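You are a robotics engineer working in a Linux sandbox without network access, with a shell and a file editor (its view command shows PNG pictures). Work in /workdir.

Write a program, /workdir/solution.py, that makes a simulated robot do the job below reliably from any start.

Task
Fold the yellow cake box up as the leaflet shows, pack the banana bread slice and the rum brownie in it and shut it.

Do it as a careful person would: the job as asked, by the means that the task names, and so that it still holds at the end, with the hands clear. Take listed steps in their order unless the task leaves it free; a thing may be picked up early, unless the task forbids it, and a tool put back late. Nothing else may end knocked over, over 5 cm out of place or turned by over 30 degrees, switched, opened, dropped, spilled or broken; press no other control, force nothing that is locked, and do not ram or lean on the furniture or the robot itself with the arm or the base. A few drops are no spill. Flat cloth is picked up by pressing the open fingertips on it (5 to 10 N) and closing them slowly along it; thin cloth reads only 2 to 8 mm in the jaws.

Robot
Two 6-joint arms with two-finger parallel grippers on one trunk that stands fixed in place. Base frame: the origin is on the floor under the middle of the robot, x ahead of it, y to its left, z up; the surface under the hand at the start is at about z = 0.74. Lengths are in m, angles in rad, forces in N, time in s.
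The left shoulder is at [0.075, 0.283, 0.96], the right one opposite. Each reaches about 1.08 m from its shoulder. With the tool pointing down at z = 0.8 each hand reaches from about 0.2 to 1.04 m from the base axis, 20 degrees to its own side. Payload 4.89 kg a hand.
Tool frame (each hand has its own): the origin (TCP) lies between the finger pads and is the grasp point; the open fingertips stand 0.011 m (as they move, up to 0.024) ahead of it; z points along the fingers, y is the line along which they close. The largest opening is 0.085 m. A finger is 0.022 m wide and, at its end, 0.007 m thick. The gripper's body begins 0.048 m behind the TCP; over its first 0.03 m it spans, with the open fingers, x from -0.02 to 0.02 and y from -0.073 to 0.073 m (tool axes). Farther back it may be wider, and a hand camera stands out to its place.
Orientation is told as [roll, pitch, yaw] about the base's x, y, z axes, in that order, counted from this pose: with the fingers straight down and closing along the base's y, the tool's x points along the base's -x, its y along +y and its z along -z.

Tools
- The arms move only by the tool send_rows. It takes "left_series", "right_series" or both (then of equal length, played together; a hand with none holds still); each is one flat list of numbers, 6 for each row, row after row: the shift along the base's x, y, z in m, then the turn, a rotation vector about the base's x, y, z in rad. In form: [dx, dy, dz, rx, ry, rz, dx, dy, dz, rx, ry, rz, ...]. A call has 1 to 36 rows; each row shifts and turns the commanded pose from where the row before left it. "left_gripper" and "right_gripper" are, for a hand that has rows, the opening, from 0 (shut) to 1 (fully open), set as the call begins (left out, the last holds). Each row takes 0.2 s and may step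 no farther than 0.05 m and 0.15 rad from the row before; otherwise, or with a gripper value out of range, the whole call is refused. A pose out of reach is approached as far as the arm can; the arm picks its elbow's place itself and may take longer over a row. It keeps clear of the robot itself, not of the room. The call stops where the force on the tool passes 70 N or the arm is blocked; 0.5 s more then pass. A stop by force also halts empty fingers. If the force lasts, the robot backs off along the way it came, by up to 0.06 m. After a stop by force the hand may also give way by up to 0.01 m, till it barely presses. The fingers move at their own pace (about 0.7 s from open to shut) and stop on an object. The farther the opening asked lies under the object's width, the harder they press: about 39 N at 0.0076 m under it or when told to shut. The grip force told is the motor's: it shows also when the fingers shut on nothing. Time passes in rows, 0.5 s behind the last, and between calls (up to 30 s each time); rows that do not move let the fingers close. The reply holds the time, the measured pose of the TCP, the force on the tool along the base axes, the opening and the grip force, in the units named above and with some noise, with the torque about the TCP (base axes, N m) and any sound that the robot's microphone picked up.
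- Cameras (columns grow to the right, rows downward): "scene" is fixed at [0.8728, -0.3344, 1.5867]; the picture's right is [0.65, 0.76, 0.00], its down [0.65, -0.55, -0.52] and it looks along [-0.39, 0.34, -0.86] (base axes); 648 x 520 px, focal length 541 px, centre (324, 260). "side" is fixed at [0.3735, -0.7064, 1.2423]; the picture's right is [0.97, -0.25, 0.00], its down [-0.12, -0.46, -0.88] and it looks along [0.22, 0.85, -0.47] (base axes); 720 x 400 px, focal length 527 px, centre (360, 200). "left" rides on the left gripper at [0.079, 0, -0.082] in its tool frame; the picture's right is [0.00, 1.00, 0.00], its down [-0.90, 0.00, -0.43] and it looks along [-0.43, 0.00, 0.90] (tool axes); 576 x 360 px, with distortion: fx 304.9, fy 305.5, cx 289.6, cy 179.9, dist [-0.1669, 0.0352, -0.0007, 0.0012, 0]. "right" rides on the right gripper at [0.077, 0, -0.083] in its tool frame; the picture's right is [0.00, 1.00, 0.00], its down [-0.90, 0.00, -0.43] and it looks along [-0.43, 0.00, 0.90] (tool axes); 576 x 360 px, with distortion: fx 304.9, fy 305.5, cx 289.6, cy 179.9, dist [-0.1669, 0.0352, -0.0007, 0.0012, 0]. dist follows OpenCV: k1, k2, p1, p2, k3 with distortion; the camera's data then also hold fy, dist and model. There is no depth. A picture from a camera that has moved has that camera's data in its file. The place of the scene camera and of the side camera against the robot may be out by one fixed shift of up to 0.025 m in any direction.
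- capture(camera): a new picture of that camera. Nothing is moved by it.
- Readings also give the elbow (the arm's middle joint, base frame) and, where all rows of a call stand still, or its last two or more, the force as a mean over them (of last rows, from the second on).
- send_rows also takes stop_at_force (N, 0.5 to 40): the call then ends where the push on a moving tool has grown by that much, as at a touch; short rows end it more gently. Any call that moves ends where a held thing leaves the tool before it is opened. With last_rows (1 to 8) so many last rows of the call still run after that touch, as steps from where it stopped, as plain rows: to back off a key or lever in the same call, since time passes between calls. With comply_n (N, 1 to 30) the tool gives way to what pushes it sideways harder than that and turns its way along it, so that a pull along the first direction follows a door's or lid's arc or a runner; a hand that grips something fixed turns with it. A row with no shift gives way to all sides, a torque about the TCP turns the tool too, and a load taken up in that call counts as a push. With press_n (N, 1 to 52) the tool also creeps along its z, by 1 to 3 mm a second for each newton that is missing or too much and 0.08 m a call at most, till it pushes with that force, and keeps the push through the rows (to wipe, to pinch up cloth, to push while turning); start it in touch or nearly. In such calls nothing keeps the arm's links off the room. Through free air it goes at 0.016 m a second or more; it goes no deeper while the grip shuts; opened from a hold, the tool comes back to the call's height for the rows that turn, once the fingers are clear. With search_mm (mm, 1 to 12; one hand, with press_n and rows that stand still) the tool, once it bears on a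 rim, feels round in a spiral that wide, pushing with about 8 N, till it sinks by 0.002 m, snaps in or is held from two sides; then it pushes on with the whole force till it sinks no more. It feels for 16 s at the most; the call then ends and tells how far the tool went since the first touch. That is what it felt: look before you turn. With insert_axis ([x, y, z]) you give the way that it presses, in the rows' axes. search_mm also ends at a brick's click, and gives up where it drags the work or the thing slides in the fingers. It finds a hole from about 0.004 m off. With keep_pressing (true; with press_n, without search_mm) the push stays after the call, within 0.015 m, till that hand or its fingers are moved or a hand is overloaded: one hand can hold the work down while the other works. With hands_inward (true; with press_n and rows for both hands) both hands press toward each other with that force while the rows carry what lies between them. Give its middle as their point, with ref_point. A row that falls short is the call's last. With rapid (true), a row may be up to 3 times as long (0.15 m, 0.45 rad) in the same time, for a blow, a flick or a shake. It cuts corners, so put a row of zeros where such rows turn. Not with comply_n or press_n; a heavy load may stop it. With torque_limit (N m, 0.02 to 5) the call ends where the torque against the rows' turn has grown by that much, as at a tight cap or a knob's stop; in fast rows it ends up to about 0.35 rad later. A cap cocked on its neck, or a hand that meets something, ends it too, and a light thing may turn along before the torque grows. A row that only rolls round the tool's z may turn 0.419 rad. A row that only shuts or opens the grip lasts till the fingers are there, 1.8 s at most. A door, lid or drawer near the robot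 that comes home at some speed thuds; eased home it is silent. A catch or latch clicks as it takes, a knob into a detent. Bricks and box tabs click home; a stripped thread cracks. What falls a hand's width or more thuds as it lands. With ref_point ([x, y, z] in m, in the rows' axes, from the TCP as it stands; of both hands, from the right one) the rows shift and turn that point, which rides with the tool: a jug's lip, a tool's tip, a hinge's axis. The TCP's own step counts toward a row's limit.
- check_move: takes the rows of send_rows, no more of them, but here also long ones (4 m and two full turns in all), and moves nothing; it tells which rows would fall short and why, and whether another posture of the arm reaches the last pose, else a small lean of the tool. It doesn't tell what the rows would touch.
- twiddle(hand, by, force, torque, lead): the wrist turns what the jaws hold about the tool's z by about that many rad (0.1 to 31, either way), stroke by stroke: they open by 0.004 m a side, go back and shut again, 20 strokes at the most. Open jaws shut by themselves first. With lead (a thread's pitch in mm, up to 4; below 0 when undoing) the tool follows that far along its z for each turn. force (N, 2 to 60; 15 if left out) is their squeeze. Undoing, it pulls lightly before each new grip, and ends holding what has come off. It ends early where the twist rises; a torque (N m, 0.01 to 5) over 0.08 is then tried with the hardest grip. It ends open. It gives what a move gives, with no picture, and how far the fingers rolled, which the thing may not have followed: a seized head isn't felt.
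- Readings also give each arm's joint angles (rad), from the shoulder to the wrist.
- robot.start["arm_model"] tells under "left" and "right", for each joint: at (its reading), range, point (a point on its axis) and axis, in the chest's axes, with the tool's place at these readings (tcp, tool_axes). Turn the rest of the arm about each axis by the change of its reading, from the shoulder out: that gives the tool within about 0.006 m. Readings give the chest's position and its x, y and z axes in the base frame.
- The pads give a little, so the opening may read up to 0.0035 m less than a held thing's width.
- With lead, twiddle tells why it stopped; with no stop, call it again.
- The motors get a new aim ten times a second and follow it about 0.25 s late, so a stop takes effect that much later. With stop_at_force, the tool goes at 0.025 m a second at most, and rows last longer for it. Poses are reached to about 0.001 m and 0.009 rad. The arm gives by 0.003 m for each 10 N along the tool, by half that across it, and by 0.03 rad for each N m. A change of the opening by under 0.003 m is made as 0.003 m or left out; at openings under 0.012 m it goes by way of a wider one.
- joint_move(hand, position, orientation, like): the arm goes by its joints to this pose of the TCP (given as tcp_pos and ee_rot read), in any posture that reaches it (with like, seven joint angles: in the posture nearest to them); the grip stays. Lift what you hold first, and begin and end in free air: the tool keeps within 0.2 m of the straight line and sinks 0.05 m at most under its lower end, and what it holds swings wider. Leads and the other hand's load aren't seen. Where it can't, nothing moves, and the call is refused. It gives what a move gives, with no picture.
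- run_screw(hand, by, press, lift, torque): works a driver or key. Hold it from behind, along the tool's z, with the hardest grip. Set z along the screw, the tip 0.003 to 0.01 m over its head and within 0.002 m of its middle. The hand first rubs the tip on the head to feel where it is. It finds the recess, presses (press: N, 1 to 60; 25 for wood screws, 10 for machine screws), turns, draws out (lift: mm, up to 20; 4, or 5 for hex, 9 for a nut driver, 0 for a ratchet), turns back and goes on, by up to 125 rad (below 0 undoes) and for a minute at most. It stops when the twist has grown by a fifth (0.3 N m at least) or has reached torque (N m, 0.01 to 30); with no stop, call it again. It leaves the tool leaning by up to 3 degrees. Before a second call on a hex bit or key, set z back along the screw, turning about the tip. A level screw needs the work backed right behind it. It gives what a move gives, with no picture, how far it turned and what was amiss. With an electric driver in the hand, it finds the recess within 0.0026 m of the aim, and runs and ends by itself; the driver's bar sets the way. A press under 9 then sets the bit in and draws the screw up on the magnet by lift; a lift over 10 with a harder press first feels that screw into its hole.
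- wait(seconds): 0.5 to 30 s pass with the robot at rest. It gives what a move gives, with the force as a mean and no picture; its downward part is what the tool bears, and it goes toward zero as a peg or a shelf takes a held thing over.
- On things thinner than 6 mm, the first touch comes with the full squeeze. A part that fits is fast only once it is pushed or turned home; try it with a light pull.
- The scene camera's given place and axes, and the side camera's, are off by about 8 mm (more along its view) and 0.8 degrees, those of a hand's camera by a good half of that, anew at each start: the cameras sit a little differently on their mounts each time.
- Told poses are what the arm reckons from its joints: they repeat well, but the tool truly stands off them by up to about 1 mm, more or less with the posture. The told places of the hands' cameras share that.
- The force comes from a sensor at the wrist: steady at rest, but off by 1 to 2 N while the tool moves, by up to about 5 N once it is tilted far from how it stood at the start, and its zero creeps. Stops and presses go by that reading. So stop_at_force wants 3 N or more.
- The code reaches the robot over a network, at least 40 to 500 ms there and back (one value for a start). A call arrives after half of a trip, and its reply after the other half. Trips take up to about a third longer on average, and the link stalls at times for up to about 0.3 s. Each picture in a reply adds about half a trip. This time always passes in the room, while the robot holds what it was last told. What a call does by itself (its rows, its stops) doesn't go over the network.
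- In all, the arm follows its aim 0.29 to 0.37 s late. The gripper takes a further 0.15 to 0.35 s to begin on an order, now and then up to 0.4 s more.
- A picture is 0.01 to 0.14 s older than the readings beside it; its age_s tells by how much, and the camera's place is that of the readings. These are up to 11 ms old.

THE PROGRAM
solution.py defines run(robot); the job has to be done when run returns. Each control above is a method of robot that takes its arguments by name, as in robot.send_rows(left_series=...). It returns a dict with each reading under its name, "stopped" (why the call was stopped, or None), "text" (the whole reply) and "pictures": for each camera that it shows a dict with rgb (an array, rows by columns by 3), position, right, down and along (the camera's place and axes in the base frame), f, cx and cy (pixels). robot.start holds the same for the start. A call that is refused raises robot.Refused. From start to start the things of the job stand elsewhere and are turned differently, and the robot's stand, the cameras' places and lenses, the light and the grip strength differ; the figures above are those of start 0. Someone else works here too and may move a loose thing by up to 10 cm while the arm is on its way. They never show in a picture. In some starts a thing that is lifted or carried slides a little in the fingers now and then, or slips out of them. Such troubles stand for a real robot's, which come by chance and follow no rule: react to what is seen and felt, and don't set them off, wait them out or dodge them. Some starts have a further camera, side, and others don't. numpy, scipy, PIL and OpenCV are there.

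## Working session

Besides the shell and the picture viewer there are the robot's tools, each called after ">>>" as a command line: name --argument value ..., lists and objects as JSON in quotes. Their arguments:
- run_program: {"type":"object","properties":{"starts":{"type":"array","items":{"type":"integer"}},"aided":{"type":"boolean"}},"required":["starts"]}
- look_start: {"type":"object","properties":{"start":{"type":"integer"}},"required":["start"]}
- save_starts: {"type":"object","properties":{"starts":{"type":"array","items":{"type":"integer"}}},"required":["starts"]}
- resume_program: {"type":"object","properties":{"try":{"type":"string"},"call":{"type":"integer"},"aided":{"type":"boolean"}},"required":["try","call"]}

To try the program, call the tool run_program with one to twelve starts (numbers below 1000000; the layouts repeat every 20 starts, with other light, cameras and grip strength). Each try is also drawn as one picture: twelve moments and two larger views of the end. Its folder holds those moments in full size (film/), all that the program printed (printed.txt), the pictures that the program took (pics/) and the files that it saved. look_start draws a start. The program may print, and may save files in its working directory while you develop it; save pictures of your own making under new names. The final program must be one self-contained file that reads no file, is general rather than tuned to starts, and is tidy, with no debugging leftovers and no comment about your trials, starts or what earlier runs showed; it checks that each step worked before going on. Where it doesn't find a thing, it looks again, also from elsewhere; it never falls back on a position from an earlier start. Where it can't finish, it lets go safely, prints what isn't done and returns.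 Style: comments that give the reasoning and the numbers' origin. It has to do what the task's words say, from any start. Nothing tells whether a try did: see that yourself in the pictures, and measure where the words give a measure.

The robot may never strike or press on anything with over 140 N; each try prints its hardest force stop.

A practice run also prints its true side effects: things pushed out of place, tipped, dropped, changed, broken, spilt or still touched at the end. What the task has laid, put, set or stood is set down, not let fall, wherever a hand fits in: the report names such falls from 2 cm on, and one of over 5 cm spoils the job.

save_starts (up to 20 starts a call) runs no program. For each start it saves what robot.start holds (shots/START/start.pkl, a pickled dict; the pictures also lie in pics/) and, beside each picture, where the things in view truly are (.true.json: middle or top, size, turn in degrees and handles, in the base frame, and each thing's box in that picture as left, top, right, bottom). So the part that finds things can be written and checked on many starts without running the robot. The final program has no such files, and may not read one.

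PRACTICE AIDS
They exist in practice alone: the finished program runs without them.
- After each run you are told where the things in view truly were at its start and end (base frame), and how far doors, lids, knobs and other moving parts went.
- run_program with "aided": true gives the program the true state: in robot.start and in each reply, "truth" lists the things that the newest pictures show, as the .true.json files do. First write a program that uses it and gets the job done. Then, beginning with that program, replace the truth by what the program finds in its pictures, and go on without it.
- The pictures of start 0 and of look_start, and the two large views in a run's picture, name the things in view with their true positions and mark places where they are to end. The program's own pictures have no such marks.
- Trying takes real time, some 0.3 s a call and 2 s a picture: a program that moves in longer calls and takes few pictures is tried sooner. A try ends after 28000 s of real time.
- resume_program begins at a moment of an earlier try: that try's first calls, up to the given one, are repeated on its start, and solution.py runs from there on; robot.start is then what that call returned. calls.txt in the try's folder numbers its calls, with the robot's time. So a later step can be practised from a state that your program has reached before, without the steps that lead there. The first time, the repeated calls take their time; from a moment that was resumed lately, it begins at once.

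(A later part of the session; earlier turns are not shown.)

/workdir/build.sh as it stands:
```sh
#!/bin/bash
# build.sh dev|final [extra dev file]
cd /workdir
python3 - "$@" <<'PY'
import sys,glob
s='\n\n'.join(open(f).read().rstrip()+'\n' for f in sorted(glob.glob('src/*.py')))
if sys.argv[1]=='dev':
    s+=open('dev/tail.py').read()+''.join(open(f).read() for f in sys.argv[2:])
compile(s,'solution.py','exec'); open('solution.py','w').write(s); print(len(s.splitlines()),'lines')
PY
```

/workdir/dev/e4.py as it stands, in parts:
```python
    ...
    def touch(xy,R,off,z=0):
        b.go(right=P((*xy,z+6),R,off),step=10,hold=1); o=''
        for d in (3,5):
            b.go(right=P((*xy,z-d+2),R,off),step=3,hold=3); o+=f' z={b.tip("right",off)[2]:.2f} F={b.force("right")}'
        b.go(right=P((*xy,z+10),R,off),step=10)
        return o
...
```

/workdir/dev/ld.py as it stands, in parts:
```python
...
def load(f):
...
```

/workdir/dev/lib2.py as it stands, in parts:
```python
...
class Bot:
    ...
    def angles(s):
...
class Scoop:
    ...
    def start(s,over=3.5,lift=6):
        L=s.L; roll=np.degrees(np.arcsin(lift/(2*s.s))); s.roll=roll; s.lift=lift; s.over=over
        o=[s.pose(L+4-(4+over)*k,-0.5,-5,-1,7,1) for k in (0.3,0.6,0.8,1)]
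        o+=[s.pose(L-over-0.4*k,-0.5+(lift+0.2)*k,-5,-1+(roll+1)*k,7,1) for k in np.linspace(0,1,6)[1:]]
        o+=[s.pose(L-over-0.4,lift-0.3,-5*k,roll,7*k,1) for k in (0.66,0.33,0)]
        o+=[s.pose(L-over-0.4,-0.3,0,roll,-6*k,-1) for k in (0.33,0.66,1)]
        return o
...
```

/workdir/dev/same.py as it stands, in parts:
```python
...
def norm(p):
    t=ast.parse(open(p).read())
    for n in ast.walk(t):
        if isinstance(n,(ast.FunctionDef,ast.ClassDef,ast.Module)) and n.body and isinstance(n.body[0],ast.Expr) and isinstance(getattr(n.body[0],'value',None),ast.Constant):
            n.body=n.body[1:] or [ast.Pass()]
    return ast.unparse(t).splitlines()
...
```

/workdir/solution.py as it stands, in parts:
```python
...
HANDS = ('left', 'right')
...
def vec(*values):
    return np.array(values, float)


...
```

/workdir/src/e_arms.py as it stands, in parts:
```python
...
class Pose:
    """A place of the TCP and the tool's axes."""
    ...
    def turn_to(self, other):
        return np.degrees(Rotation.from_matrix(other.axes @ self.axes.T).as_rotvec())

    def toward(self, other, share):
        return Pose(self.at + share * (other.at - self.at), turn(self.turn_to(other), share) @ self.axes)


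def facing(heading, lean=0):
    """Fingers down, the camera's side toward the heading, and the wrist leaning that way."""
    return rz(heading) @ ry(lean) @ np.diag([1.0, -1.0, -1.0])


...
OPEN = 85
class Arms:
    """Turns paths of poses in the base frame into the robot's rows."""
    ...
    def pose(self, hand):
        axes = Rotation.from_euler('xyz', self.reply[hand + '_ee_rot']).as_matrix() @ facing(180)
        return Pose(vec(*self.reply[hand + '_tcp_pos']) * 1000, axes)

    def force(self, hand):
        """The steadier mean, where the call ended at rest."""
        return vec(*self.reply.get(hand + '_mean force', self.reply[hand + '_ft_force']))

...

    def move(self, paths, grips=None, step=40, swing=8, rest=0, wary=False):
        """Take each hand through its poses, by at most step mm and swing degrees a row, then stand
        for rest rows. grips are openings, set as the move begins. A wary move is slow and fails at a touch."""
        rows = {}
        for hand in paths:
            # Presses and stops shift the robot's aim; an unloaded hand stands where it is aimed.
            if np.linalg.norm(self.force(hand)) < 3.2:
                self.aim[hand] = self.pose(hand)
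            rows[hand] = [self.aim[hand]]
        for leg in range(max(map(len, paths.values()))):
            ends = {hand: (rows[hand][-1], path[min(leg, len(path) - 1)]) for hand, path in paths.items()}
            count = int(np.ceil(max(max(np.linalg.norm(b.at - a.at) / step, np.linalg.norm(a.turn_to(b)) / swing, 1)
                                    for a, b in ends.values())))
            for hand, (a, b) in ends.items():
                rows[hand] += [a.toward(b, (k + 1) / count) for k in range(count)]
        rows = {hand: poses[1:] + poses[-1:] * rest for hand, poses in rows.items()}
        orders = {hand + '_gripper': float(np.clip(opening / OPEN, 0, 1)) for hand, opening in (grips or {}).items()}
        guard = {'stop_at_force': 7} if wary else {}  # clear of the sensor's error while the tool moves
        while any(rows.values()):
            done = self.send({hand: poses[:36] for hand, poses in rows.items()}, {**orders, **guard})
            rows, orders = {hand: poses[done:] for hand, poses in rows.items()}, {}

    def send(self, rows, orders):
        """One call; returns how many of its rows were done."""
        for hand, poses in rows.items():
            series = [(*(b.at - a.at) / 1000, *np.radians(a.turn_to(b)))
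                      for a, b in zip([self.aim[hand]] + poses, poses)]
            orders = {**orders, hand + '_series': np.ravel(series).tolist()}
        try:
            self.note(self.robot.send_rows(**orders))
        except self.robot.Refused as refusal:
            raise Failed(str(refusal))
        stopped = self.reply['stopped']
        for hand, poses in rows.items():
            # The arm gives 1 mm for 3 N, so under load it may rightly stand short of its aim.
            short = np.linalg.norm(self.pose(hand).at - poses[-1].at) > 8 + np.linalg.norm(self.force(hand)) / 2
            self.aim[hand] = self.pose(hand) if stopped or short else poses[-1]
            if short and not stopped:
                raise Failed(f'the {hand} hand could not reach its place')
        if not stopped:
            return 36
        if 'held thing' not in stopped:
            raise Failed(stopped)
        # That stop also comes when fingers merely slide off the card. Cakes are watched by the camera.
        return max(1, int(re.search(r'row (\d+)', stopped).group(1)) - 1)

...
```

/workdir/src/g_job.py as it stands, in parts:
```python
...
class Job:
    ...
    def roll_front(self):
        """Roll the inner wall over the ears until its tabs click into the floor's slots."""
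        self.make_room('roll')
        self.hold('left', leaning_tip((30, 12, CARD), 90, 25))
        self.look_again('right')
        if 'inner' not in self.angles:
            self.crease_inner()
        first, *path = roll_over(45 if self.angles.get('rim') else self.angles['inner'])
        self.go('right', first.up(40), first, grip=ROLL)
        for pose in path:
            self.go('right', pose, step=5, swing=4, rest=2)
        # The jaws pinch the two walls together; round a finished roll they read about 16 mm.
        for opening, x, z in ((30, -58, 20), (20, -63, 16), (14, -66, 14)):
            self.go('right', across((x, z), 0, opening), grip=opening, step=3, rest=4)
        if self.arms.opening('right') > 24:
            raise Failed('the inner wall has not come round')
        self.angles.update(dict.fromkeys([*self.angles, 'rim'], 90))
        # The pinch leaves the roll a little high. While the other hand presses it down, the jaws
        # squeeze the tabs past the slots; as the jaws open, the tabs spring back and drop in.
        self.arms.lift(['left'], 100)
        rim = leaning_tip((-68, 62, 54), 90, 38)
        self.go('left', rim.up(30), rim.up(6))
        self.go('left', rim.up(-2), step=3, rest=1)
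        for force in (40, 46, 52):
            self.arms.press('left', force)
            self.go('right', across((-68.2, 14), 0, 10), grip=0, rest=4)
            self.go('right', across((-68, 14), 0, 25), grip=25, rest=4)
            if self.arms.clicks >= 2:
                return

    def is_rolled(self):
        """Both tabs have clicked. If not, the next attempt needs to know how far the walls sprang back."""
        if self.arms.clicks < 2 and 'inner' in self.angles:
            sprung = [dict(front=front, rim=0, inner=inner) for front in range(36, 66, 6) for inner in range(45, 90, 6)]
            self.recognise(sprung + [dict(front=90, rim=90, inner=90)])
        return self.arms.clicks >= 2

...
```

>>> run_program --starts '[40,41,42,43,45,48]'

```text
start 40: the program ran to its end; ended at 838 s after 323 calls; force stops 0; side effects: none; picture: runs/068_start40/film.png
truly, at the start (base frame, m): yellow cake box middle [0.49, 0.001, 0.741], turned -91.0 degrees; banana bread slice middle [0.57, 0.23, 0.757], turned 39.0 degrees; yellow cake box inside top [0.491, 0.001, 0.743], turned -91.0 degrees; rum brownie middle [0.587, -0.26, 0.758], turned -175.0 degrees; white cake board middle [0.587, -0.26, 0.744], turned -179.0 degrees; yellow cake box right lid wing middle [0.674, -0.1, 0.741], turned to 0.0 degrees (shut 90.0, open 0.0); yellow cake box right back ear middle [0.582, -0.109, 0.741], turned to 0.0 degrees (shut 90.0, open 0.0); green cake board middle [0.57, 0.23, 0.744], turned 43.0 degrees; yellow cake box right side middle [0.488, -0.108, 0.741], turned to 0.0 degrees (shut 90.0, open 0.0); yellow cake box lid middle [0.673, -0.001, 0.741], turned to 0.0 degrees (shut 90.0, open 0.0); yellow cake box left back ear middle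 [0.585, 0.109, 0.741], turned to 0.0 degrees (shut 90.0, open 0.0); yellow cake box lid flap middle [0.757, -0.002, 0.741], turned to 0.0 degrees (shut 90.0, open 0.0); yellow cake box left lid wing middle [0.677, 0.098, 0.741], turned to 0.0 degrees (shut 90.0, open 0.0); yellow cake box back wall middle [0.584, 0.0, 0.741], turned to -0.0 degrees (shut 90.0, open 0.0); yellow cake box left side middle [0.491, 0.111, 0.741], turned to 0.0 degrees (shut 90.0, open 0.0); bar towel middle [0.972, -0.448, 0.765], its own corners [[0.912, -0.456, 0.742], [0.945, -0.56, 0.749], [1.018, -0.466, 0.754], [0.898, -0.35, 0.741]], 18% lying open
truly, at the end (base frame, m): yellow cake box middle [0.497, 0.0, 0.741], turned -91.0 degrees; banana bread slice middle [0.499, 0.023, 0.752], turned -1.0 degrees; yellow cake box inside top [0.499, 0.0, 0.743], turned -91.0 degrees; rum brownie middle [0.5, -0.042, 0.753], turned -91.0 degrees; yellow cake box right lid wing middle [0.501, -0.081, 0.769], turned to 96.3 degrees (shut 90.0, open 0.0); yellow cake box left lid wing middle [0.503, 0.08, 0.769], turned to 94.8 degrees (shut 90.0, open 0.0); yellow cake box right side middle [0.496, -0.087, 0.764], turned to 89.5 degrees (shut 90.0, open 0.0); yellow cake box left side middle [0.498, 0.086, 0.764], turned to 89.5 degrees (shut 90.0, open 0.0); yellow cake box right back ear middle [0.565, -0.063, 0.764], turned to 89.4 degrees (shut 90.0, open 0.0); green cake board middle [0.569, 0.23, 0.744], turned 42.0 degrees; yellow cake box left back ear middle [0.566, 0.06, 0.764], turned to 89.4 degrees (shut 90.0, open 0.0); white cake board middle [0.587, -0.26, 0.744], turned -179.0 degrees; yellow cake box lid middle [0.504, -0.001, 0.786], turned to 92.9 degrees (shut 90.0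, open 0.0); yellow cake box right front ear middle [0.428, -0.058, 0.764], turned to 89.6 degrees (shut 90.0, open 0.0); yellow cake box left front ear middle [0.43, 0.059, 0.764], turned to 89.6 degrees (shut 90.0, open 0.0); yellow cake box wall top middle [0.429, 0.0, 0.786], turned to 90.9 degrees (shut 90.0, open 0.0)
truly, parts that move: yellow cake box right lid wing turns from 90 (shut) to 0 (open) degrees: 0 at the start, 0 to 162.6 on the way, 96.3 at the end; yellow cake box right back ear turns from 90 (shut) to 0 (open) degrees: 0 at the start, -10.1 to 157.6 on the way, 89.4 at the end; yellow cake box right side turns from 90 (shut) to 0 (open) degrees: 0 at the start, 0 to 139.2 on the way, 89.5 at the end; yellow cake box lid turns from 90 (shut) to 0 (open) degrees: 0 at the start, 0 to 93 on the way, 92.9 at the end; yellow cake box left back ear turns from 90 (shut) to 0 (open) degrees: 0 at the start, -11.4 to 156.7 on the way, 89.4 at the end; yellow cake box lid flap turns from 90 (shut) to 0 (open) degrees: 0 at the start, 0 to 112.1 on the way, 86.6 at the end; yellow cake box left lid wing turns from 90 (shut) to 0 (open) degrees: 0 at the start, 0 to 160.3 on the way, 94.8 at the end; yellow cake box back wall turns from 90 (shut) to 0 (open) degrees: -0 at the start, -0.1 to 90.6 on the way, 87.2 at the end

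start 41: the program ran to its end; ended at 837 s after 347 calls; force stops 0; side effects: none; picture: runs/068_start41/film.png
truly, at the start (base frame, m): yellow cake box middle [0.363, -0.058, 0.741], turned -80.0 degrees; banana bread slice middle [0.444, 0.197, 0.757], turned -133.0 degrees; yellow cake box inside top [0.364, -0.058, 0.743], turned -80.0 degrees; rum brownie middle [0.474, -0.294, 0.758], turned 84.0 degrees; white cake board middle [0.474, -0.294, 0.744], turned 80.0 degrees; yellow cake box left lid wing middle [0.528, 0.073, 0.741], turned to 0.0 degrees (shut 90.0, open 0.0); green cake board middle [0.444, 0.197, 0.744], turned -129.0 degrees; bar towel middle [0.872, -0.448, 0.765], its own corners [[0.812, -0.456, 0.742], [0.845, -0.56, 0.749], [0.918, -0.466, 0.754], [0.798, -0.35, 0.741]], 18% lying open; yellow cake box lid flap middle [0.626, -0.009, 0.741], turned to 0.0 degrees (shut 90.0, open 0.0); box leaflet middle [0.813, -0.051, 0.873], turned -89.0 degrees; yellow cake box left back ear middle [0.435, 0.066, 0.741], turned to 0.0 degrees (shut 90.0, open 0.0); yellow cake box lid middle [0.543, -0.025, 0.741], turned to -0.0 degrees (shut 90.0, open 0.0); yellow cake box right lid wing middle [0.564, -0.121, 0.741], turned to 0.0 degrees (shut 90.0, open 0.0)
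truly, at the end (base frame, m): yellow cake box middle [0.4, -0.057, 0.741], turned -93.0 degrees; banana bread slice middle [0.405, -0.034, 0.752], turned -3.0 degrees; yellow cake box inside top [0.402, -0.057, 0.743], turned -93.0 degrees; rum brownie middle [0.4, -0.098, 0.753], turned 87.0 degrees; yellow cake box right lid wing middle [0.401, -0.137, 0.769], turned to 97.1 degrees (shut 90.0, open 0.0); yellow cake box left lid wing middle [0.409, 0.023, 0.769], turned to 95.1 degrees (shut 90.0, open 0.0); yellow cake box right side middle [0.396, -0.144, 0.764], turned to 89.4 degrees (shut 90.0, open 0.0); yellow cake box left side middle [0.405, 0.029, 0.764], turned to 89.4 degrees (shut 90.0, open 0.0); yellow cake box right back ear middle [0.466, -0.122, 0.764], turned to 89.4 degrees (shut 90.0, open 0.0); yellow cake box left back ear middle [0.472, 0.0, 0.764], turned to 89.4 degrees (shut 90.0, open 0.0); green cake board middle [0.441, 0.199, 0.744], turned -129.0 degrees; white cake board middle [0.473, -0.294, 0.744], turned 80.0 degrees; yellow cake box lid middle [0.407, -0.058, 0.786], turned to 93.3 degrees (shut 90.0, open 0.0); yellow cake box right front ear middle [0.329, -0.112, 0.764], turned to 89.6 degrees (shut 90.0, open 0.0); yellow cake box left front ear middle [0.335, 0.004, 0.764], turned to 89.6 degrees (shut 90.0, open 0.0); yellow cake box wall top middle [0.332, -0.054, 0.787], turned to 90.2 degrees (shut 90.0, open 0.0)
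truly, parts that move: yellow cake box left lid wing turns from 90 (shut) to 0 (open) degrees: 0 at the start, 0 to 160.8 on the way, 95.1 at the end; yellow cake box lid flap turns from 90 (shut) to 0 (open) degrees: 0 at the start, 0 to 105.4 on the way, 86.2 at the end; yellow cake box left back ear turns from 90 (shut) to 0 (open) degrees: 0 at the start, -8.5 to 158.9 on the way, 89.4 at the end; yellow cake box lid turns from 90 (shut) to 0 (open) degrees: -0 at the start, -0 to 93.3 on the way, 93.3 at the end; yellow cake box right lid wing turns from 90 (shut) to 0 (open) degrees: 0 at the start, 0 to 163.9 on the way, 97.1 at the end; yellow cake box right back ear turns from 90 (shut) to 0 (open) degrees: 0 at the start, -17.1 to 156 on the way, 89.4 at the end; yellow cake box right side turns from 90 (shut) to 0 (open) degrees: 0 at the start, 0 to 142.1 on the way, 89.4 at the end; yellow cake box back wall turns from 90 (shut) to 0 (open) degrees: -0 at the start, -0.1 to 90.6 on the way, 87.2 at the end

start 42: the program ran to its end; ended at 748 s after 327 calls; force stops 0; side effects: none; picture: runs/068_start42/film.png
truly, at the start (base frame, m): yellow cake box middle [0.42, -0.032, 0.741], turned -73.0 degrees; banana bread slice middle [0.386, 0.297, 0.757], turned -115.0 degrees; yellow cake box inside top [0.422, -0.031, 0.743], turned -73.0 degrees; rum brownie middle [0.484, -0.294, 0.758], turned 64.0 degrees; box leaflet middle [0.872, 0.119, 0.873], turned -91.0 degrees; yellow cake box left lid wing middle [0.569, 0.117, 0.741], turned to 0.0 degrees (shut 90.0, open 0.0); white cake board middle [0.484, -0.294, 0.744], turned 60.0 degrees; yellow cake box right back ear middle [0.541, -0.109, 0.741], turned to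 0.0 degrees (shut 90.0, open 0.0); yellow cake box lid flap middle [0.676, 0.046, 0.741], turned to 0.0 degrees (shut 90.0, open 0.0); yellow cake box right lid wing middle [0.627, -0.073, 0.741], turned to 0.0 degrees (shut 90.0, open 0.0); yellow cake box right side middle [0.452, -0.136, 0.741], turned to 0.0 degrees (shut 90.0, open 0.0); yellow cake box lid middle [0.595, 0.021, 0.741], turned to 0.0 degrees (shut 90.0, open 0.0); yellow cake box left back ear middle [0.478, 0.1, 0.741], turned to 0.0 degrees (shut 90.0, open 0.0); green cake board middle [0.386, 0.297, 0.744], turned -111.0 degrees; yellow cake box back wall middle [0.51, -0.005, 0.741], turned to -0.0 degrees (shut 90.0, open 0.0); yellow cake box right front ear middle [0.359, -0.164, 0.741], turned to -0.0 degrees (shut 90.0, open 0.0)
truly, at the end (base frame, m): yellow cake box middle [0.434, -0.032, 0.741], turned -80.0 degrees; banana bread slice middle [0.433, -0.007, 0.752], turned 10.0 degrees; yellow cake box inside top [0.436, -0.032, 0.743], turned -80.0 degrees; rum brownie middle [0.443, -0.069, 0.753], turned 100.0 degrees; yellow cake box right lid wing middle [0.453, -0.11, 0.769], turned to 95.4 degrees (shut 90.0, open 0.0); yellow cake box left lid wing middle [0.424, 0.047, 0.769], turned to 97.9 degrees (shut 90.0, open 0.0); yellow cake box left side middle [0.419, 0.053, 0.764], turned to 89.6 degrees (shut 90.0, open 0.0); yellow cake box right side middle [0.45, -0.117, 0.764], turned to 89.6 degrees (shut 90.0, open 0.0); yellow cake box right back ear middle [0.513, -0.08, 0.764], turned to 89.4 degrees (shut 90.0, open 0.0); yellow cake box left back ear middle [0.49, 0.04, 0.764], turned to 89.4 degrees (shut 90.0, open 0.0); white cake board middle [0.484, -0.294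, 0.744], turned 60.0 degrees; yellow cake box lid middle [0.441, -0.031, 0.786], turned to 93.3 degrees (shut 90.0, open 0.0); yellow cake box right front ear middle [0.378, -0.102, 0.764], turned to 89.6 degrees (shut 90.0, open 0.0); yellow cake box left front ear middle [0.356, 0.012, 0.764], turned to 89.6 degrees (shut 90.0, open 0.0); yellow cake box wall top middle [0.367, -0.045, 0.786], turned to 92.0 degrees (shut 90.0, open 0.0); green cake board middle [0.386, 0.297, 0.744], turned -111.0 degrees
truly, parts that move: yellow cake box left lid wing turns from 90 (shut) to 0 (open) degrees: 0 at the start, 0 to 165.2 on the way, 97.9 at the end; yellow cake box right back ear turns from 90 (shut) to 0 (open) degrees: 0 at the start, -11.5 to 158.4 on the way, 89.4 at the end; yellow cake box lid flap turns from 90 (shut) to 0 (open) degrees: 0 at the start, 0 to 110.6 on the way, 86.2 at the end; yellow cake box right lid wing turns from 90 (shut) to 0 (open) degrees: 0 at the start, 0 to 161.3 on the way, 95.4 at the end; yellow cake box right side turns from 90 (shut) to 0 (open) degrees: 0 at the start, 0 to 139.9 on the way, 89.6 at the end; yellow cake box lid turns from 90 (shut) to 0 (open) degrees: 0 at the start, -0.1 to 93.3 on the way, 93.3 at the end; yellow cake box left back ear turns from 90 (shut) to 0 (open) degrees: 0 at the start, -14.8 to 155.9 on the way, 89.4 at the end; yellow cake box back wall turns from 90 (shut) to 0 (open) degrees: -0 at the start, -1 to 90.6 on the way, 87.3 at the end

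start 43: the program ran to its end; ended at 747 s after 318 calls; force stops 0; side effects: none; picture: runs/068_start43/film.png
truly, at the start (base frame, m): yellow cake box middle [0.436, -0.039, 0.741], turned -86.0 degrees; banana bread slice middle [0.49, 0.304, 0.757], turned -25.0 degrees; yellow cake box inside top [0.438, -0.038, 0.743], turned -86.0 degrees; rum brownie middle [0.518, -0.256, 0.758], turned -127.0 degrees; yellow cake box right lid wing middle [0.629, -0.125, 0.741], turned to 0.0 degrees (shut 90.0, open 0.0); white cake board middle [0.518, -0.256, 0.744], turned -131.0 degrees; yellow cake box right back ear middle [0.537, -0.141, 0.741], turned to 0.0 degrees (shut 90.0, open 0.0); yellow cake box left lid wing middle [0.616, 0.072, 0.741], turned to 0.0 degrees (shut 90.0, open 0.0); green cake board middle [0.49, 0.304, 0.744], turned -21.0 degrees; yellow cake box left back ear middle [0.523, 0.076, 0.741], turned to 0.0 degrees (shut 90.0, open 0.0); box leaflet middle [0.898, 0.093, 0.873], turned -80.0 degrees; yellow cake box right side middle [0.443, -0.148, 0.741], turned to 0.0 degrees (shut 90.0, open 0.0); yellow cake box lid middle [0.619, -0.027, 0.741], turned to 0.0 degrees (shut 90.0, open 0.0); yellow cake box back wall middle [0.531, -0.033, 0.741], turned to -0.0 degrees (shut 90.0, open 0.0); yellow cake box lid flap middle [0.704, -0.021, 0.741], turned to 0.0 degrees (shut 90.0, open 0.0); yellow cake box left side middle [0.429, 0.07, 0.741], turned to 0.0 degrees (shut 90.0, open 0.0)
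truly, at the end (base frame, m): yellow cake box middle [0.44, -0.039, 0.741], turned -87.0 degrees; banana bread slice middle [0.439, -0.014, 0.752], turned 3.0 degrees; yellow cake box inside top [0.442, -0.039, 0.743], turned -87.0 degrees; rum brownie middle [0.443, -0.076, 0.753], turned -87.0 degrees; yellow cake box left lid wing middle [0.44, 0.041, 0.77], turned to 95.2 degrees (shut 90.0, open 0.0); yellow cake box right lid wing middle [0.449, -0.119, 0.77], turned to 97.8 degrees (shut 90.0, open 0.0); yellow cake box left side middle [0.435, 0.047, 0.764], turned to 89.2 degrees (shut 90.0, open 0.0); yellow cake box right side middle [0.445, -0.126, 0.764], turned to 89.2 degrees (shut 90.0, open 0.0); white cake board middle [0.518, -0.256, 0.744], turned -131.0 degrees; yellow cake box right back ear middle [0.512, -0.097, 0.764], turned to 89.3 degrees (shut 90.0, open 0.0); yellow cake box left back ear middle [0.505, 0.026, 0.764], turned to 89.3 degrees (shut 90.0, open 0.0); yellow cake box lid middle [0.447, -0.039, 0.786], turned to 92.8 degrees (shut 90.0, open 0.0); yellow cake box left front ear middle [0.369, 0.015, 0.764], turned to 89.6 degrees (shut 90.0, open 0.0); yellow cake box right front ear middle [0.375, -0.101, 0.764], turned to 89.6 degrees (shut 90.0, open 0.0); yellow cake box wall top middle [0.372, -0.043, 0.787], turned to 88.0 degrees (shut 90.0, open 0.0); yellow cake box back wall middle [0.513, -0.035, 0.764], turned to 87.2 degrees (shut 90.0, open 0.0)
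truly, parts that move: yellow cake box right lid wing turns from 90 (shut) to 0 (open) degrees: 0 at the start, 0 to 165.3 on the way, 97.8 at the end; yellow cake box right back ear turns from 90 (shut) to 0 (open) degrees: 0 at the start, -11.6 to 158.2 on the way, 89.3 at the end; yellow cake box left lid wing turns from 90 (shut) to 0 (open) degrees: 0 at the start, 0 to 160.9 on the way, 95.2 at the end; yellow cake box left back ear turns from 90 (shut) to 0 (open) degrees: 0 at the start, -7.8 to 159.4 on the way, 89.3 at the end; yellow cake box right side turns from 90 (shut) to 0 (open) degrees: 0 at the start, 0 to 140 on the way, 89.2 at the end; yellow cake box lid turns from 90 (shut) to 0 (open) degrees: 0 at the start, 0 to 92.8 on the way, 92.8 at the end; yellow cake box back wall turns from 90 (shut) to 0 (open) degrees: -0 at the start, -0.1 to 90.7 on the way, 87.2 at the end; yellow cake box lid flap turns from 90 (shut) to 0 (open) degrees: 0 at the start, 0 to 105.8 on the way, 86.7 at the end

start 45: the program ran to its end; ended at 853 s after 340 calls; force stops 0; side effects: none; picture: runs/068_start45/film.png
truly, at the start (base frame, m): yellow cake box middle [0.41, 0.037, 0.741], turned -99.0 degrees; banana bread slice middle [0.447, 0.265, 0.757], turned -47.0 degrees; yellow cake box inside top [0.412, 0.037, 0.743], turned -99.0 degrees; rum brownie middle [0.48, -0.285, 0.758], turned -76.0 degrees; white cake board middle [0.48, -0.285, 0.744], turned -80.0 degrees; yellow cake box right lid wing middle [0.578, -0.091, 0.741], turned to 0.0 degrees (shut 90.0, open 0.0); yellow cake box right back ear middle [0.485, -0.086, 0.741], turned to 0.0 degrees (shut 90.0, open 0.0); box leaflet middle [0.818, -0.071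, 0.873], turned -99.0 degrees; bar towel middle [0.872, -0.397, 0.765], its own corners [[0.812, -0.406, 0.742], [0.845, -0.51, 0.749], [0.919, -0.415, 0.753], [0.799, -0.294, 0.741]], 18% lying open; yellow cake box left lid wing middle [0.61, 0.104, 0.741], turned to 0.0 degrees (shut 90.0, open 0.0); green cake board middle [0.447, 0.265, 0.744], turned -43.0 degrees; yellow cake box lid flap middle [0.674, -0.007, 0.741], turned to 0.0 degrees (shut 90.0, open 0.0); yellow cake box lid middle [0.591, 0.007, 0.741], turned to 0.0 degrees (shut 90.0, open 0.0); yellow cake box left back ear middle [0.521, 0.129, 0.741], turned to 0.0 degrees (shut 90.0, open 0.0); yellow cake box right side middle [0.392, -0.071, 0.741], turned to 0.0 degrees (shut 90.0, open 0.0); yellow cake box back wall middle [0.503, 0.022, 0.741], turned to -0.0 degrees (shut 90.0, open 0.0)
truly, at the end (base frame, m): yellow cake box middle [0.405, 0.01, 0.741], turned -97.0 degrees; banana bread slice middle [0.409, 0.033, 0.752], turned -6.0 degrees; yellow cake box inside top [0.407, 0.01, 0.743], turned -97.0 degrees; rum brownie middle [0.405, -0.028, 0.753], turned -96.0 degrees; yellow cake box left lid wing middle [0.419, 0.089, 0.769], turned to 96.1 degrees (shut 90.0, open 0.0); yellow cake box right lid wing middle [0.401, -0.07, 0.769], turned to 96.9 degrees (shut 90.0, open 0.0); yellow cake box left side middle [0.415, 0.096, 0.764], turned to 89.2 degrees (shut 90.0, open 0.0); yellow cake box right side middle [0.395, -0.076, 0.764], turned to 89.2 degrees (shut 90.0, open 0.0); yellow cake box right back ear middle [0.466, -0.059, 0.764], turned to 89.3 degrees (shut 90.0, open 0.0); yellow cake box left back ear middle [0.481, 0.063, 0.764], turned to 89.3 degrees (shut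 90.0, open 0.0); green cake board middle [0.449, 0.266, 0.744], turned -43.0 degrees; yellow cake box lid middle [0.412, 0.009, 0.786], turned to 93.1 degrees (shut 90.0, open 0.0); yellow cake box left front ear middle [0.344, 0.076, 0.764], turned to 89.6 degrees (shut 90.0, open 0.0); yellow cake box right front ear middle [0.331, -0.04, 0.764], turned to 89.6 degrees (shut 90.0, open 0.0); white cake board middle [0.48, -0.285, 0.744], turned -80.0 degrees; yellow cake box wall top middle [0.337, 0.018, 0.787], turned to 88.8 degrees (shut 90.0, open 0.0)
truly, parts that move: yellow cake box right lid wing turns from 90 (shut) to 0 (open) degrees: 0 at the start, 0 to 163.4 on the way, 96.9 at the end; yellow cake box right back ear turns from 90 (shut) to 0 (open) degrees: 0 at the start, -12.4 to 155.1 on the way, 89.3 at the end; yellow cake box left lid wing turns from 90 (shut) to 0 (open) degrees: 0 at the start, 0 to 162.2 on the way, 96.1 at the end; yellow cake box lid flap turns from 90 (shut) to 0 (open) degrees: 0 at the start, 0 to 115.8 on the way, 86.4 at the end; yellow cake box lid turns from 90 (shut) to 0 (open) degrees: 0 at the start, -0.1 to 93.2 on the way, 93.1 at the end; yellow cake box left back ear turns from 90 (shut) to 0 (open) degrees: 0 at the start, -11.1 to 156.1 on the way, 89.3 at the end; yellow cake box right side turns from 90 (shut) to 0 (open) degrees: 0 at the start, 0 to 140.3 on the way, 89.2 at the end; yellow cake box back wall turns from 90 (shut) to 0 (open) degrees: -0 at the start, -0 to 90.5 on the way, 87.2 at the end

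start 48: the program ran to its end; ended at 925 s after 391 calls; force stops 0; side effects: none; picture: runs/068_start48/film.png
truly, at the start (base frame, m): yellow cake box middle [0.412, 0.011, 0.741], turned -96.0 degrees; banana bread slice middle [0.355, 0.377, 0.757], turned 21.0 degrees; yellow cake box inside top [0.414, 0.011, 0.743], turned -96.0 degrees; rum brownie middle [0.411, -0.217, 0.758], turned -28.0 degrees; yellow cake box right lid wing middle [0.587, -0.107, 0.741], turned to 0.0 degrees (shut 90.0, open 0.0); yellow cake box right back ear middle [0.494, -0.107, 0.741], turned to 0.0 degrees (shut 90.0, open 0.0); white cake board middle [0.411, -0.217, 0.744], turned -32.0 degrees; yellow cake box lid flap middle [0.679, -0.018, 0.741], turned to 0.0 degrees (shut 90.0, open 0.0); yellow cake box lid middle [0.595, -0.009, 0.741], turned to 0.0 degrees (shut 90.0, open 0.0); bar towel middle [0.872, -0.348, 0.765], its own corners [[0.812, -0.356, 0.742], [0.845, -0.46, 0.749], [0.918, -0.366, 0.754], [0.798, -0.25, 0.741]], 18% lying open; green cake board middle [0.355, 0.377, 0.744], turned 25.0 degrees; yellow cake box left lid wing middle [0.608, 0.089, 0.741], turned to 0.0 degrees (shut 90.0, open 0.0); yellow cake box left back ear middle [0.517, 0.109, 0.741], turned to 0.0 degrees (shut 90.0, open 0.0); yellow cake box back wall middle [0.506, 0.001, 0.741], turned to -0.0 degrees (shut 90.0, open 0.0); yellow cake box right side middle [0.401, -0.098, 0.741], turned to 0.0 degrees (shut 90.0, open 0.0); box leaflet middle [0.871, 0.078, 0.873], turned -92.0 degrees
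truly, at the end (base frame, m): yellow cake box middle [0.453, 0.011, 0.741], turned -81.0 degrees; banana bread slice middle [0.449, 0.035, 0.752], turned 9.0 degrees; yellow cake box inside top [0.455, 0.012, 0.743], turned -81.0 degrees; rum brownie middle [0.461, -0.025, 0.753], turned 98.0 degrees; yellow cake box right lid wing middle [0.469, -0.067, 0.769], turned to 96.7 degrees (shut 90.0, open 0.0); yellow cake box left lid wing middle [0.445, 0.091, 0.769], turned to 96.3 degrees (shut 90.0, open 0.0); yellow cake box right side middle [0.466, -0.075, 0.764], turned to 89.2 degrees (shut 90.0, open 0.0); yellow cake box left side middle [0.44, 0.097, 0.764], turned to 89.2 degrees (shut 90.0, open 0.0); yellow cake box right back ear middle [0.53, -0.039, 0.764], turned to 89.3 degrees (shut 90.0, open 0.0); yellow cake box left back ear middle [0.511, 0.082, 0.764], turned to 89.3 degrees (shut 90.0, open 0.0); yellow cake box lid middle [0.46, 0.012, 0.786], turned to 93.0 degrees (shut 90.0, open 0.0); yellow cake box right front ear middle [0.394, -0.056, 0.764], turned to 89.6 degrees (shut 90.0, open 0.0); white cake board middle [0.411, -0.218, 0.744], turned -32.0 degrees; yellow cake box left front ear middle [0.377, 0.059, 0.764], turned to 89.6 degrees (shut 90.0, open 0.0); yellow cake box wall top middle [0.385, 0.001, 0.787], turned to 88.3 degrees (shut 90.0, open 0.0); yellow cake box back wall middle [0.525, 0.022, 0.764], turned to 87.2 degrees (shut 90.0, open 0.0)
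truly, parts that move: yellow cake box right lid wing turns from 90 (shut) to 0 (open) degrees: 0 at the start, 0 to 163.1 on the way, 96.7 at the end; yellow cake box right back ear turns from 90 (shut) to 0 (open) degrees: 0 at the start, -16.8 to 155.1 on the way, 89.3 at the end; yellow cake box lid flap turns from 90 (shut) to 0 (open) degrees: 0 at the start, 0 to 112.1 on the way, 86.5 at the end; yellow cake box lid turns from 90 (shut) to 0 (open) degrees: 0 at the start, -0.1 to 93 on the way, 93 at the end; yellow cake box left lid wing turns from 90 (shut) to 0 (open) degrees: 0 at the start, 0 to 163.4 on the way, 96.3 at the end; yellow cake box left back ear turns from 90 (shut) to 0 (open) degrees: 0 at the start, -7 to 158.3 on the way, 89.3 at the end; yellow cake box back wall turns from 90 (shut) to 0 (open) degrees: -0 at the start, -1 to 90.6 on the way, 87.2 at the end; yellow cake box right side turns from 90 (shut) to 0 (open) degrees: 0 at the start, 0 to 141.9 on the way, 89.2 at the end
roll the front wall: row 1 steps farther than a row can; nothing moved
roll the front wall: not yet done
```

View /workdir/runs/068_start48/film.png

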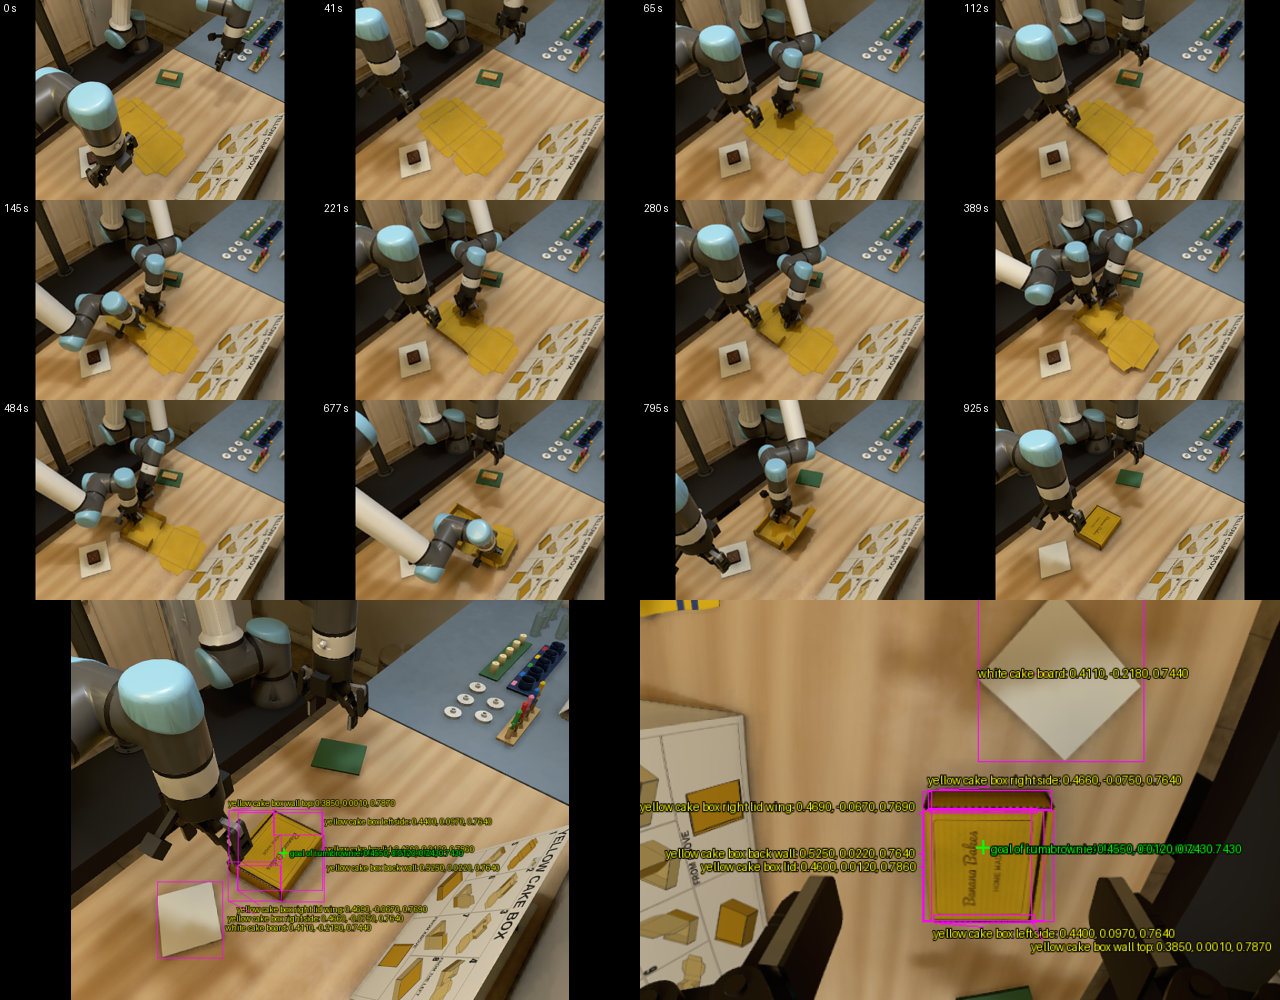

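```bash
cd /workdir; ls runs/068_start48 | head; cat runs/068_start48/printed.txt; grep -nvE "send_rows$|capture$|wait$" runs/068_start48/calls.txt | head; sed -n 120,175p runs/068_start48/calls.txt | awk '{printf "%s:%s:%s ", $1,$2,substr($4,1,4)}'
```

```text
calls.txt
film
film.png
pics
printed.txt
solution.py
roll the front wall: row 1 steps farther than a row can; nothing moved
roll the front wall: not yet done
120:331.4:capt 121:334.3:send 122:336.4:send 123:338.5:send 124:345.4:send 125:347.7:send 126:349.6:send 127:350.9:send 128:353.2:send 129:355.5:send 130:357.8:send 131:359.9:send 132:362.0:send 133:363.9:send 134:366.0:send 135:368.1:send 136:369.8:send 137:371.3:send 138:372.8:send 139:374.5:send 140:377.2:send 141:380.2:send 142:383.4:send 143:385.1:send 144:386.5:send 145:388.6:send 146:391.1:send 147:391.3:capt 148:391.6:capt 149:394.2:send 150:395.7:send 151:395.9:capt 152:396.2:capt 153:399.3:send 154:400.8:send 155:401.0:capt 156:401.3:capt 157:403.4:send 158:405.1:send 159:405.3:capt 160:408.9:send 161:409.1:capt 162:412.5:send 163:412.7:capt 164:418.3:send 165:420.4:send 166:422.9:send 167:423.1:capt 168:426.7:send 169:426.9:capt 170:430.3:send 171:430.5:capt 172:436.2:send 173:440.6:send 174:444.1:send 175:446.1:send 
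```

```bash
cd /workdir && ls runs/068_start48/pics | awk -F_ '$1>=143 && $1<=160' | tr '\n' ' '; python3 - <<'PY'
import json,glob
for f in sorted(glob.glob('/workdir/runs/068_start48/pics/*.json')):
    n=int(f.split('/')[-1][:3])
    if 'true' not in f and 20<n<45: print(f.split('/')[-1], [round(v,3) for v in json.load(open(f))['position']])
PY
cat > dev/probe.py <<'PY'
def run(robot):
    print(robot.start['text'][:900])
PY
./build.sh dev dev/probe.py
```

```text
145_left.json 145_left.png 146_right.json 146_right.png 153_right.json 153_right.png 022_right.json [0.342, -0.002, 1.071]
024_right.json [0.483, 0.1, 1.081]
036_left.json [0.469, 0.292, 1.131]
037_right.json [0.496, -0.226, 1.131]
1405 lines
```

>>> resume_program --try "068_start48" --call 144

```text
start 48: the program ran to its end; ended at 387 s after 0 calls; force stops 0; side effects: cake box front is still touched; cake box inner is still touched; picture: runs/069_start48/film.png
truly, at the start (base frame, m): yellow cake box middle [0.412, 0.011, 0.741], turned -96.0 degrees; banana bread slice middle [0.355, 0.377, 0.757], turned 21.0 degrees; yellow cake box inside top [0.414, 0.011, 0.743], turned -96.0 degrees; rum brownie middle [0.411, -0.217, 0.758], turned -28.0 degrees; yellow cake box right lid wing middle [0.587, -0.107, 0.741], turned to 0.0 degrees (shut 90.0, open 0.0); yellow cake box right back ear middle [0.494, -0.107, 0.741], turned to 0.0 degrees (shut 90.0, open 0.0); white cake board middle [0.411, -0.217, 0.744], turned -32.0 degrees; yellow cake box lid flap middle [0.679, -0.018, 0.741], turned to 0.0 degrees (shut 90.0, open 0.0); yellow cake box lid middle [0.595, -0.009, 0.741], turned to 0.0 degrees (shut 90.0, open 0.0); bar towel middle [0.872, -0.348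, 0.765], its own corners [[0.812, -0.356, 0.742], [0.845, -0.46, 0.749], [0.918, -0.366, 0.754], [0.798, -0.25, 0.741]], 18% lying open; green cake board middle [0.355, 0.377, 0.744], turned 25.0 degrees; yellow cake box left lid wing middle [0.608, 0.089, 0.741], turned to 0.0 degrees (shut 90.0, open 0.0); yellow cake box left back ear middle [0.517, 0.109, 0.741], turned to 0.0 degrees (shut 90.0, open 0.0); yellow cake box back wall middle [0.506, 0.001, 0.741], turned to -0.0 degrees (shut 90.0, open 0.0); yellow cake box right side middle [0.401, -0.098, 0.741], turned to 0.0 degrees (shut 90.0, open 0.0); box leaflet middle [0.871, 0.078, 0.873], turned -92.0 degrees
truly, at the end (base frame, m): yellow cake box middle [0.452, 0.027, 0.742], turned -87.0 degrees; banana bread slice middle [0.355, 0.377, 0.757], turned 21.0 degrees; yellow cake box inside top [0.454, 0.027, 0.743], turned -87.0 degrees; rum brownie middle [0.411, -0.217, 0.758], turned -28.0 degrees; yellow cake box inner wall middle [0.39, 0.024, 0.769], turned to 121.9 degrees (shut 90.0, open 0.0); yellow cake box wall top middle [0.384, 0.023, 0.789], turned to 47.3 degrees (shut 90.0, open 0.0); yellow cake box front wall middle [0.381, 0.023, 0.764], turned to 90.5 degrees (shut 90.0, open 0.0); yellow cake box right front ear middle [0.387, -0.035, 0.765], turned to 89.9 degrees (shut 90.0, open 0.0); yellow cake box left front ear middle [0.381, 0.082, 0.765], turned to 89.9 degrees (shut 90.0, open 0.0); yellow cake box left side middle [0.448, 0.114, 0.764], turned to 87.4 degrees (shut 90.0, open 0.0); yellow cake box right side middle [0.457, -0.061, 0.764], turned to 87.4 degrees (shut 90.0, open 0.0); yellow cake box left back ear middle [0.515, 0.092, 0.765], turned to 94.4 degrees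 (shut 90.0, open 0.0); yellow cake box right back ear middle [0.522, -0.032, 0.765], turned to 92.4 degrees (shut 90.0, open 0.0); yellow cake box back wall middle [0.546, 0.032, 0.742], turned to -0.0 degrees (shut 90.0, open 0.0); yellow cake box lid middle [0.635, 0.036, 0.742], turned to -0.0 degrees (shut 90.0, open 0.0); yellow cake box left lid wing middle [0.633, 0.135, 0.742], turned to 0.0 degrees (shut 90.0, open 0.0)
truly, parts that move: yellow cake box right lid wing turns from 90 (shut) to 0 (open) degrees: 0 at the start, 0 to 0 on the way, 0 at the end; yellow cake box right back ear turns from 90 (shut) to 0 (open) degrees: 0 at the start, -16.8 to 155.1 on the way, 92.4 at the end; yellow cake box lid flap turns from 90 (shut) to 0 (open) degrees: 0 at the start, 0 to 0 on the way, 0 at the end; yellow cake box lid turns from 90 (shut) to 0 (open) degrees: 0 at the start, 0 to 0 on the way, -0 at the end; yellow cake box left lid wing turns from 90 (shut) to 0 (open) degrees: 0 at the start, 0 to 0 on the way, 0 at the end; yellow cake box left back ear turns from 90 (shut) to 0 (open) degrees: 0 at the start, -7 to 158.3 on the way, 94.4 at the end; yellow cake box back wall turns from 90 (shut) to 0 (open) degrees: -0 at the start, -0 to -0 on the way, -0 at the end; yellow cake box right side turns from 90 (shut) to 0 (open) degrees: 0 at the start, 0 to 141.9 on the way, 87.4 at the end
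clock: 386.5
left_tcp_pos: [0.4272, 0.0745, 0.8471]
left_ee_rot: [-0.016, -0.571, -1.53]
left_ft_force: [-0.3, 0.9, 1.1]
left_wrist_torque: [-0.02, 0.0, 0.03]
left_opening: 0.0
left_grip_force: 34.2
left_joint angles: [0.211, 0.243, 0.0, 2.358, 2.74, 1.018, -1.283]
left_elbow: [0.1579, 0.3919, 1.373]
right_tcp_pos: [0.3862, 0.0221, 0.7789]
right_ee_rot: [-0.028, 0.004, 1.622]
right_ft_force: [0.3, 0.0, -0.1]
right_wrist_torque: [0.02, 0.05, -0.01]
right_opening: 0.0145
right_grip_force: 5.1
right_joint angles: [0.696, 0.487, 0.0, 2.026, 2.532, 1.59, -0.925]
right_elbow: [0.208, -0.287, 1.3359]
left joints allow a turn about the tool's z of: [1.745, -2.269]
chest position: [-0.0005, 0.0005, 0.96]
chest axes: [[1.0, 0.0005, 0.0005], [-0.0005, 1.0, -0.0004], [-0.0005, 0.0004, 1.0]]
stopped in row 4 (right hand): the held thing left the tool; the commanded pose is now the measured one
```

```bash
cd /workdir && python3 - <<'PY'
p='src/e_arms.py'; s=open(p).read()
a=s.index("    def move(self, paths"); b=s.index("    def send(self")
s=s[:a]+'''    def divide(self, paths, step, swing):
        """The hands' paths, from where they are aimed, as rows of at most step mm and swing degrees."""
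        rows = {hand: [self.aim[hand]] for hand in paths}
        for leg in range(max(map(len, paths.values()))):
            ends = {hand: (rows[hand][-1], path[min(leg, len(path) - 1)]) for hand, path in paths.items()}
            length = max(max(np.linalg.norm(b.at - a.at) / step, np.linalg.norm(a.turn_to(b)) / swing)
                         for a, b in ends.values())
            count = max(int(np.ceil(length - 1e-6)), 1)
            for hand, (a, b) in ends.items():
                rows[hand] += [a.toward(b, (k + 1) / count) for k in range(count)]
        return {hand: poses[1:] for hand, poses in rows.items()}

    def move(self, paths, grips=None, step=40, swing=8, rest=0, wary=False):
        """Take each hand through its poses, then stand for rest rows. grips are openings, set as the
        move begins. A wary move is slow and fails at a touch."""
        for hand in paths:
            # Presses and stops shift the robot's aim; an unloaded hand stands where it is aimed.
            if np.linalg.norm(self.force(hand)) < 3.2:
                self.aim[hand] = self.pose(hand)
        paths = {hand: path + path[-1:] * rest for hand, path in paths.items()}
        orders = {hand + '_gripper': float(np.clip(opening / OPEN, 0, 1)) for hand, opening in (grips or {}).items()}
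        guard = {'stop_at_force': 7} if wary else {}  # clear of the sensor's error while the tool moves
        while any(paths.values()):
            rows = self.divide(paths, step, swing)
            done = self.send({hand: poses[:36] for hand, poses in rows.items()}, {**orders, **guard})
            paths, orders = {hand: poses[done:] for hand, poses in rows.items()}, {}

'''+s[b:]
open(p,'w').write(s)
PY
grep -nE "arms\.move\(|self\.move\(" src/*.py | grep -vE ": \[" ; grep -E "^FIT|MEASURE" runs/067_start35/log.txt | cut -c1-50 | tr '\n' ';'; ./build.sh final; python3 - <<'PY'
# offline check of move(): a fake robot that stops once part way, with lag
import sys; sys.path.insert(0,'/workdir')
from solution import *
class Fake:
    class Refused(Exception): pass
    def __init__(s): s.p=vec(.5,0,1); s.R=Rotation.identity(); s.n=0; s.start=s.read(None)
    def read(s,stop):
        r={'stopped':stop,'text':''}
        for h in HANDS: r.update({h+'_tcp_pos':s.p,h+'_ee_rot':s.R.as_euler('xyz'),h+'_ft_force':[0,0,0]})
        return r
    def send_rows(s,left_series,**k):
        rows=np.reshape(left_series,(-1,6)); s.n+=1
        assert len(rows)<=36 and np.linalg.norm(rows[:,:3],axis=1).max()<=.05 and np.linalg.norm(rows[:,3:],axis=1).max()<=.15
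        print('rows',len(rows),k)
        for r in rows[:2] if s.n==1 else rows: s.p=s.p+r[:3]; s.R=Rotation.from_rotvec(r[3:])*s.R
        return s.read('stopped in row 4 (right hand): the held thing left the tool' if s.n==1 else None)
f=Fake(); a=Arms(f); a.move({'left':[Pose((500,400,900),facing(90,30)),Pose((500,-900,900),facing(90))]},{'left':0},rest=3); print(f.p)
PY
```

```text
src/g_job.py:481:                self.arms.move({hand: way[k::-1]}, step=20)
FIT 0.93 [ 0.9 -0.2  0.3];FIT 0.93 [ 0.   0.6 -0.3];FIT 0.95 [ 0.2 -0.1  0.1];MEASURE {'front': 42, 'rim': 0, 'inner': 51};FIT 0.91 [ 0.4  0.1 -0.2];FIT 0.96 [8.4 0.7 0. ];MEASURE {'front': 48, 'rim': 0, 'inner': 57};FIT 0.90 [ 0.4  0.3 -0.1];FIT 0.56 [ 10.5 -30.3   4.7];FIT 0.56 [16.2  5.1  0.8];MEASURE {'front': 54, 'rim': 0, 'inner': 87};FIT 0.84 [ 0.3  0.  -0.2];FIT 0.86 [ 0.7 -0.4 -0.1];FIT 0.83 [ 0.8 -0.1 -0. ];FIT 0.77 [-0.6 -2.7 -0.2];MEASURE {'back': 1};1344 lines
rows 36 {'left_gripper': 0.0}
rows 36 {}
rows 10 {}
[ 0.5 -0.9  0.9]
```

```bash
cd /workdir && python3 - <<'PY'
p='src/g_job.py'; s=open(p).read()
def rep(a,b,n=1):
    global s
    assert s.count(a)==n,(a,s.count(a)); s=s.replace(a,b)
rep("""        self.angles.update(dict.fromkeys([*self.angles, 'rim'], 90))
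        # The pinch""","        # The pinch")
rep("""            if self.arms.clicks >= 2:
                return
""","""            if self.arms.clicks >= 2:
                self.angles.update(dict.fromkeys([*self.angles, 'rim'], 90))
                return
""")
rep("if self.arms.clicks < 2 and 'inner' in self.angles:","if 'inner' in self.angles and (self.broke_off or self.arms.clicks < 2):")
open(p,'w').write(s)
PY
./build.sh final && cp solution.py final_v2.py && grep -c "DEV ONLY" solution.py; awk 'length>120{print FNR": "length}' solution.py
```

```text
1344 lines
0
```

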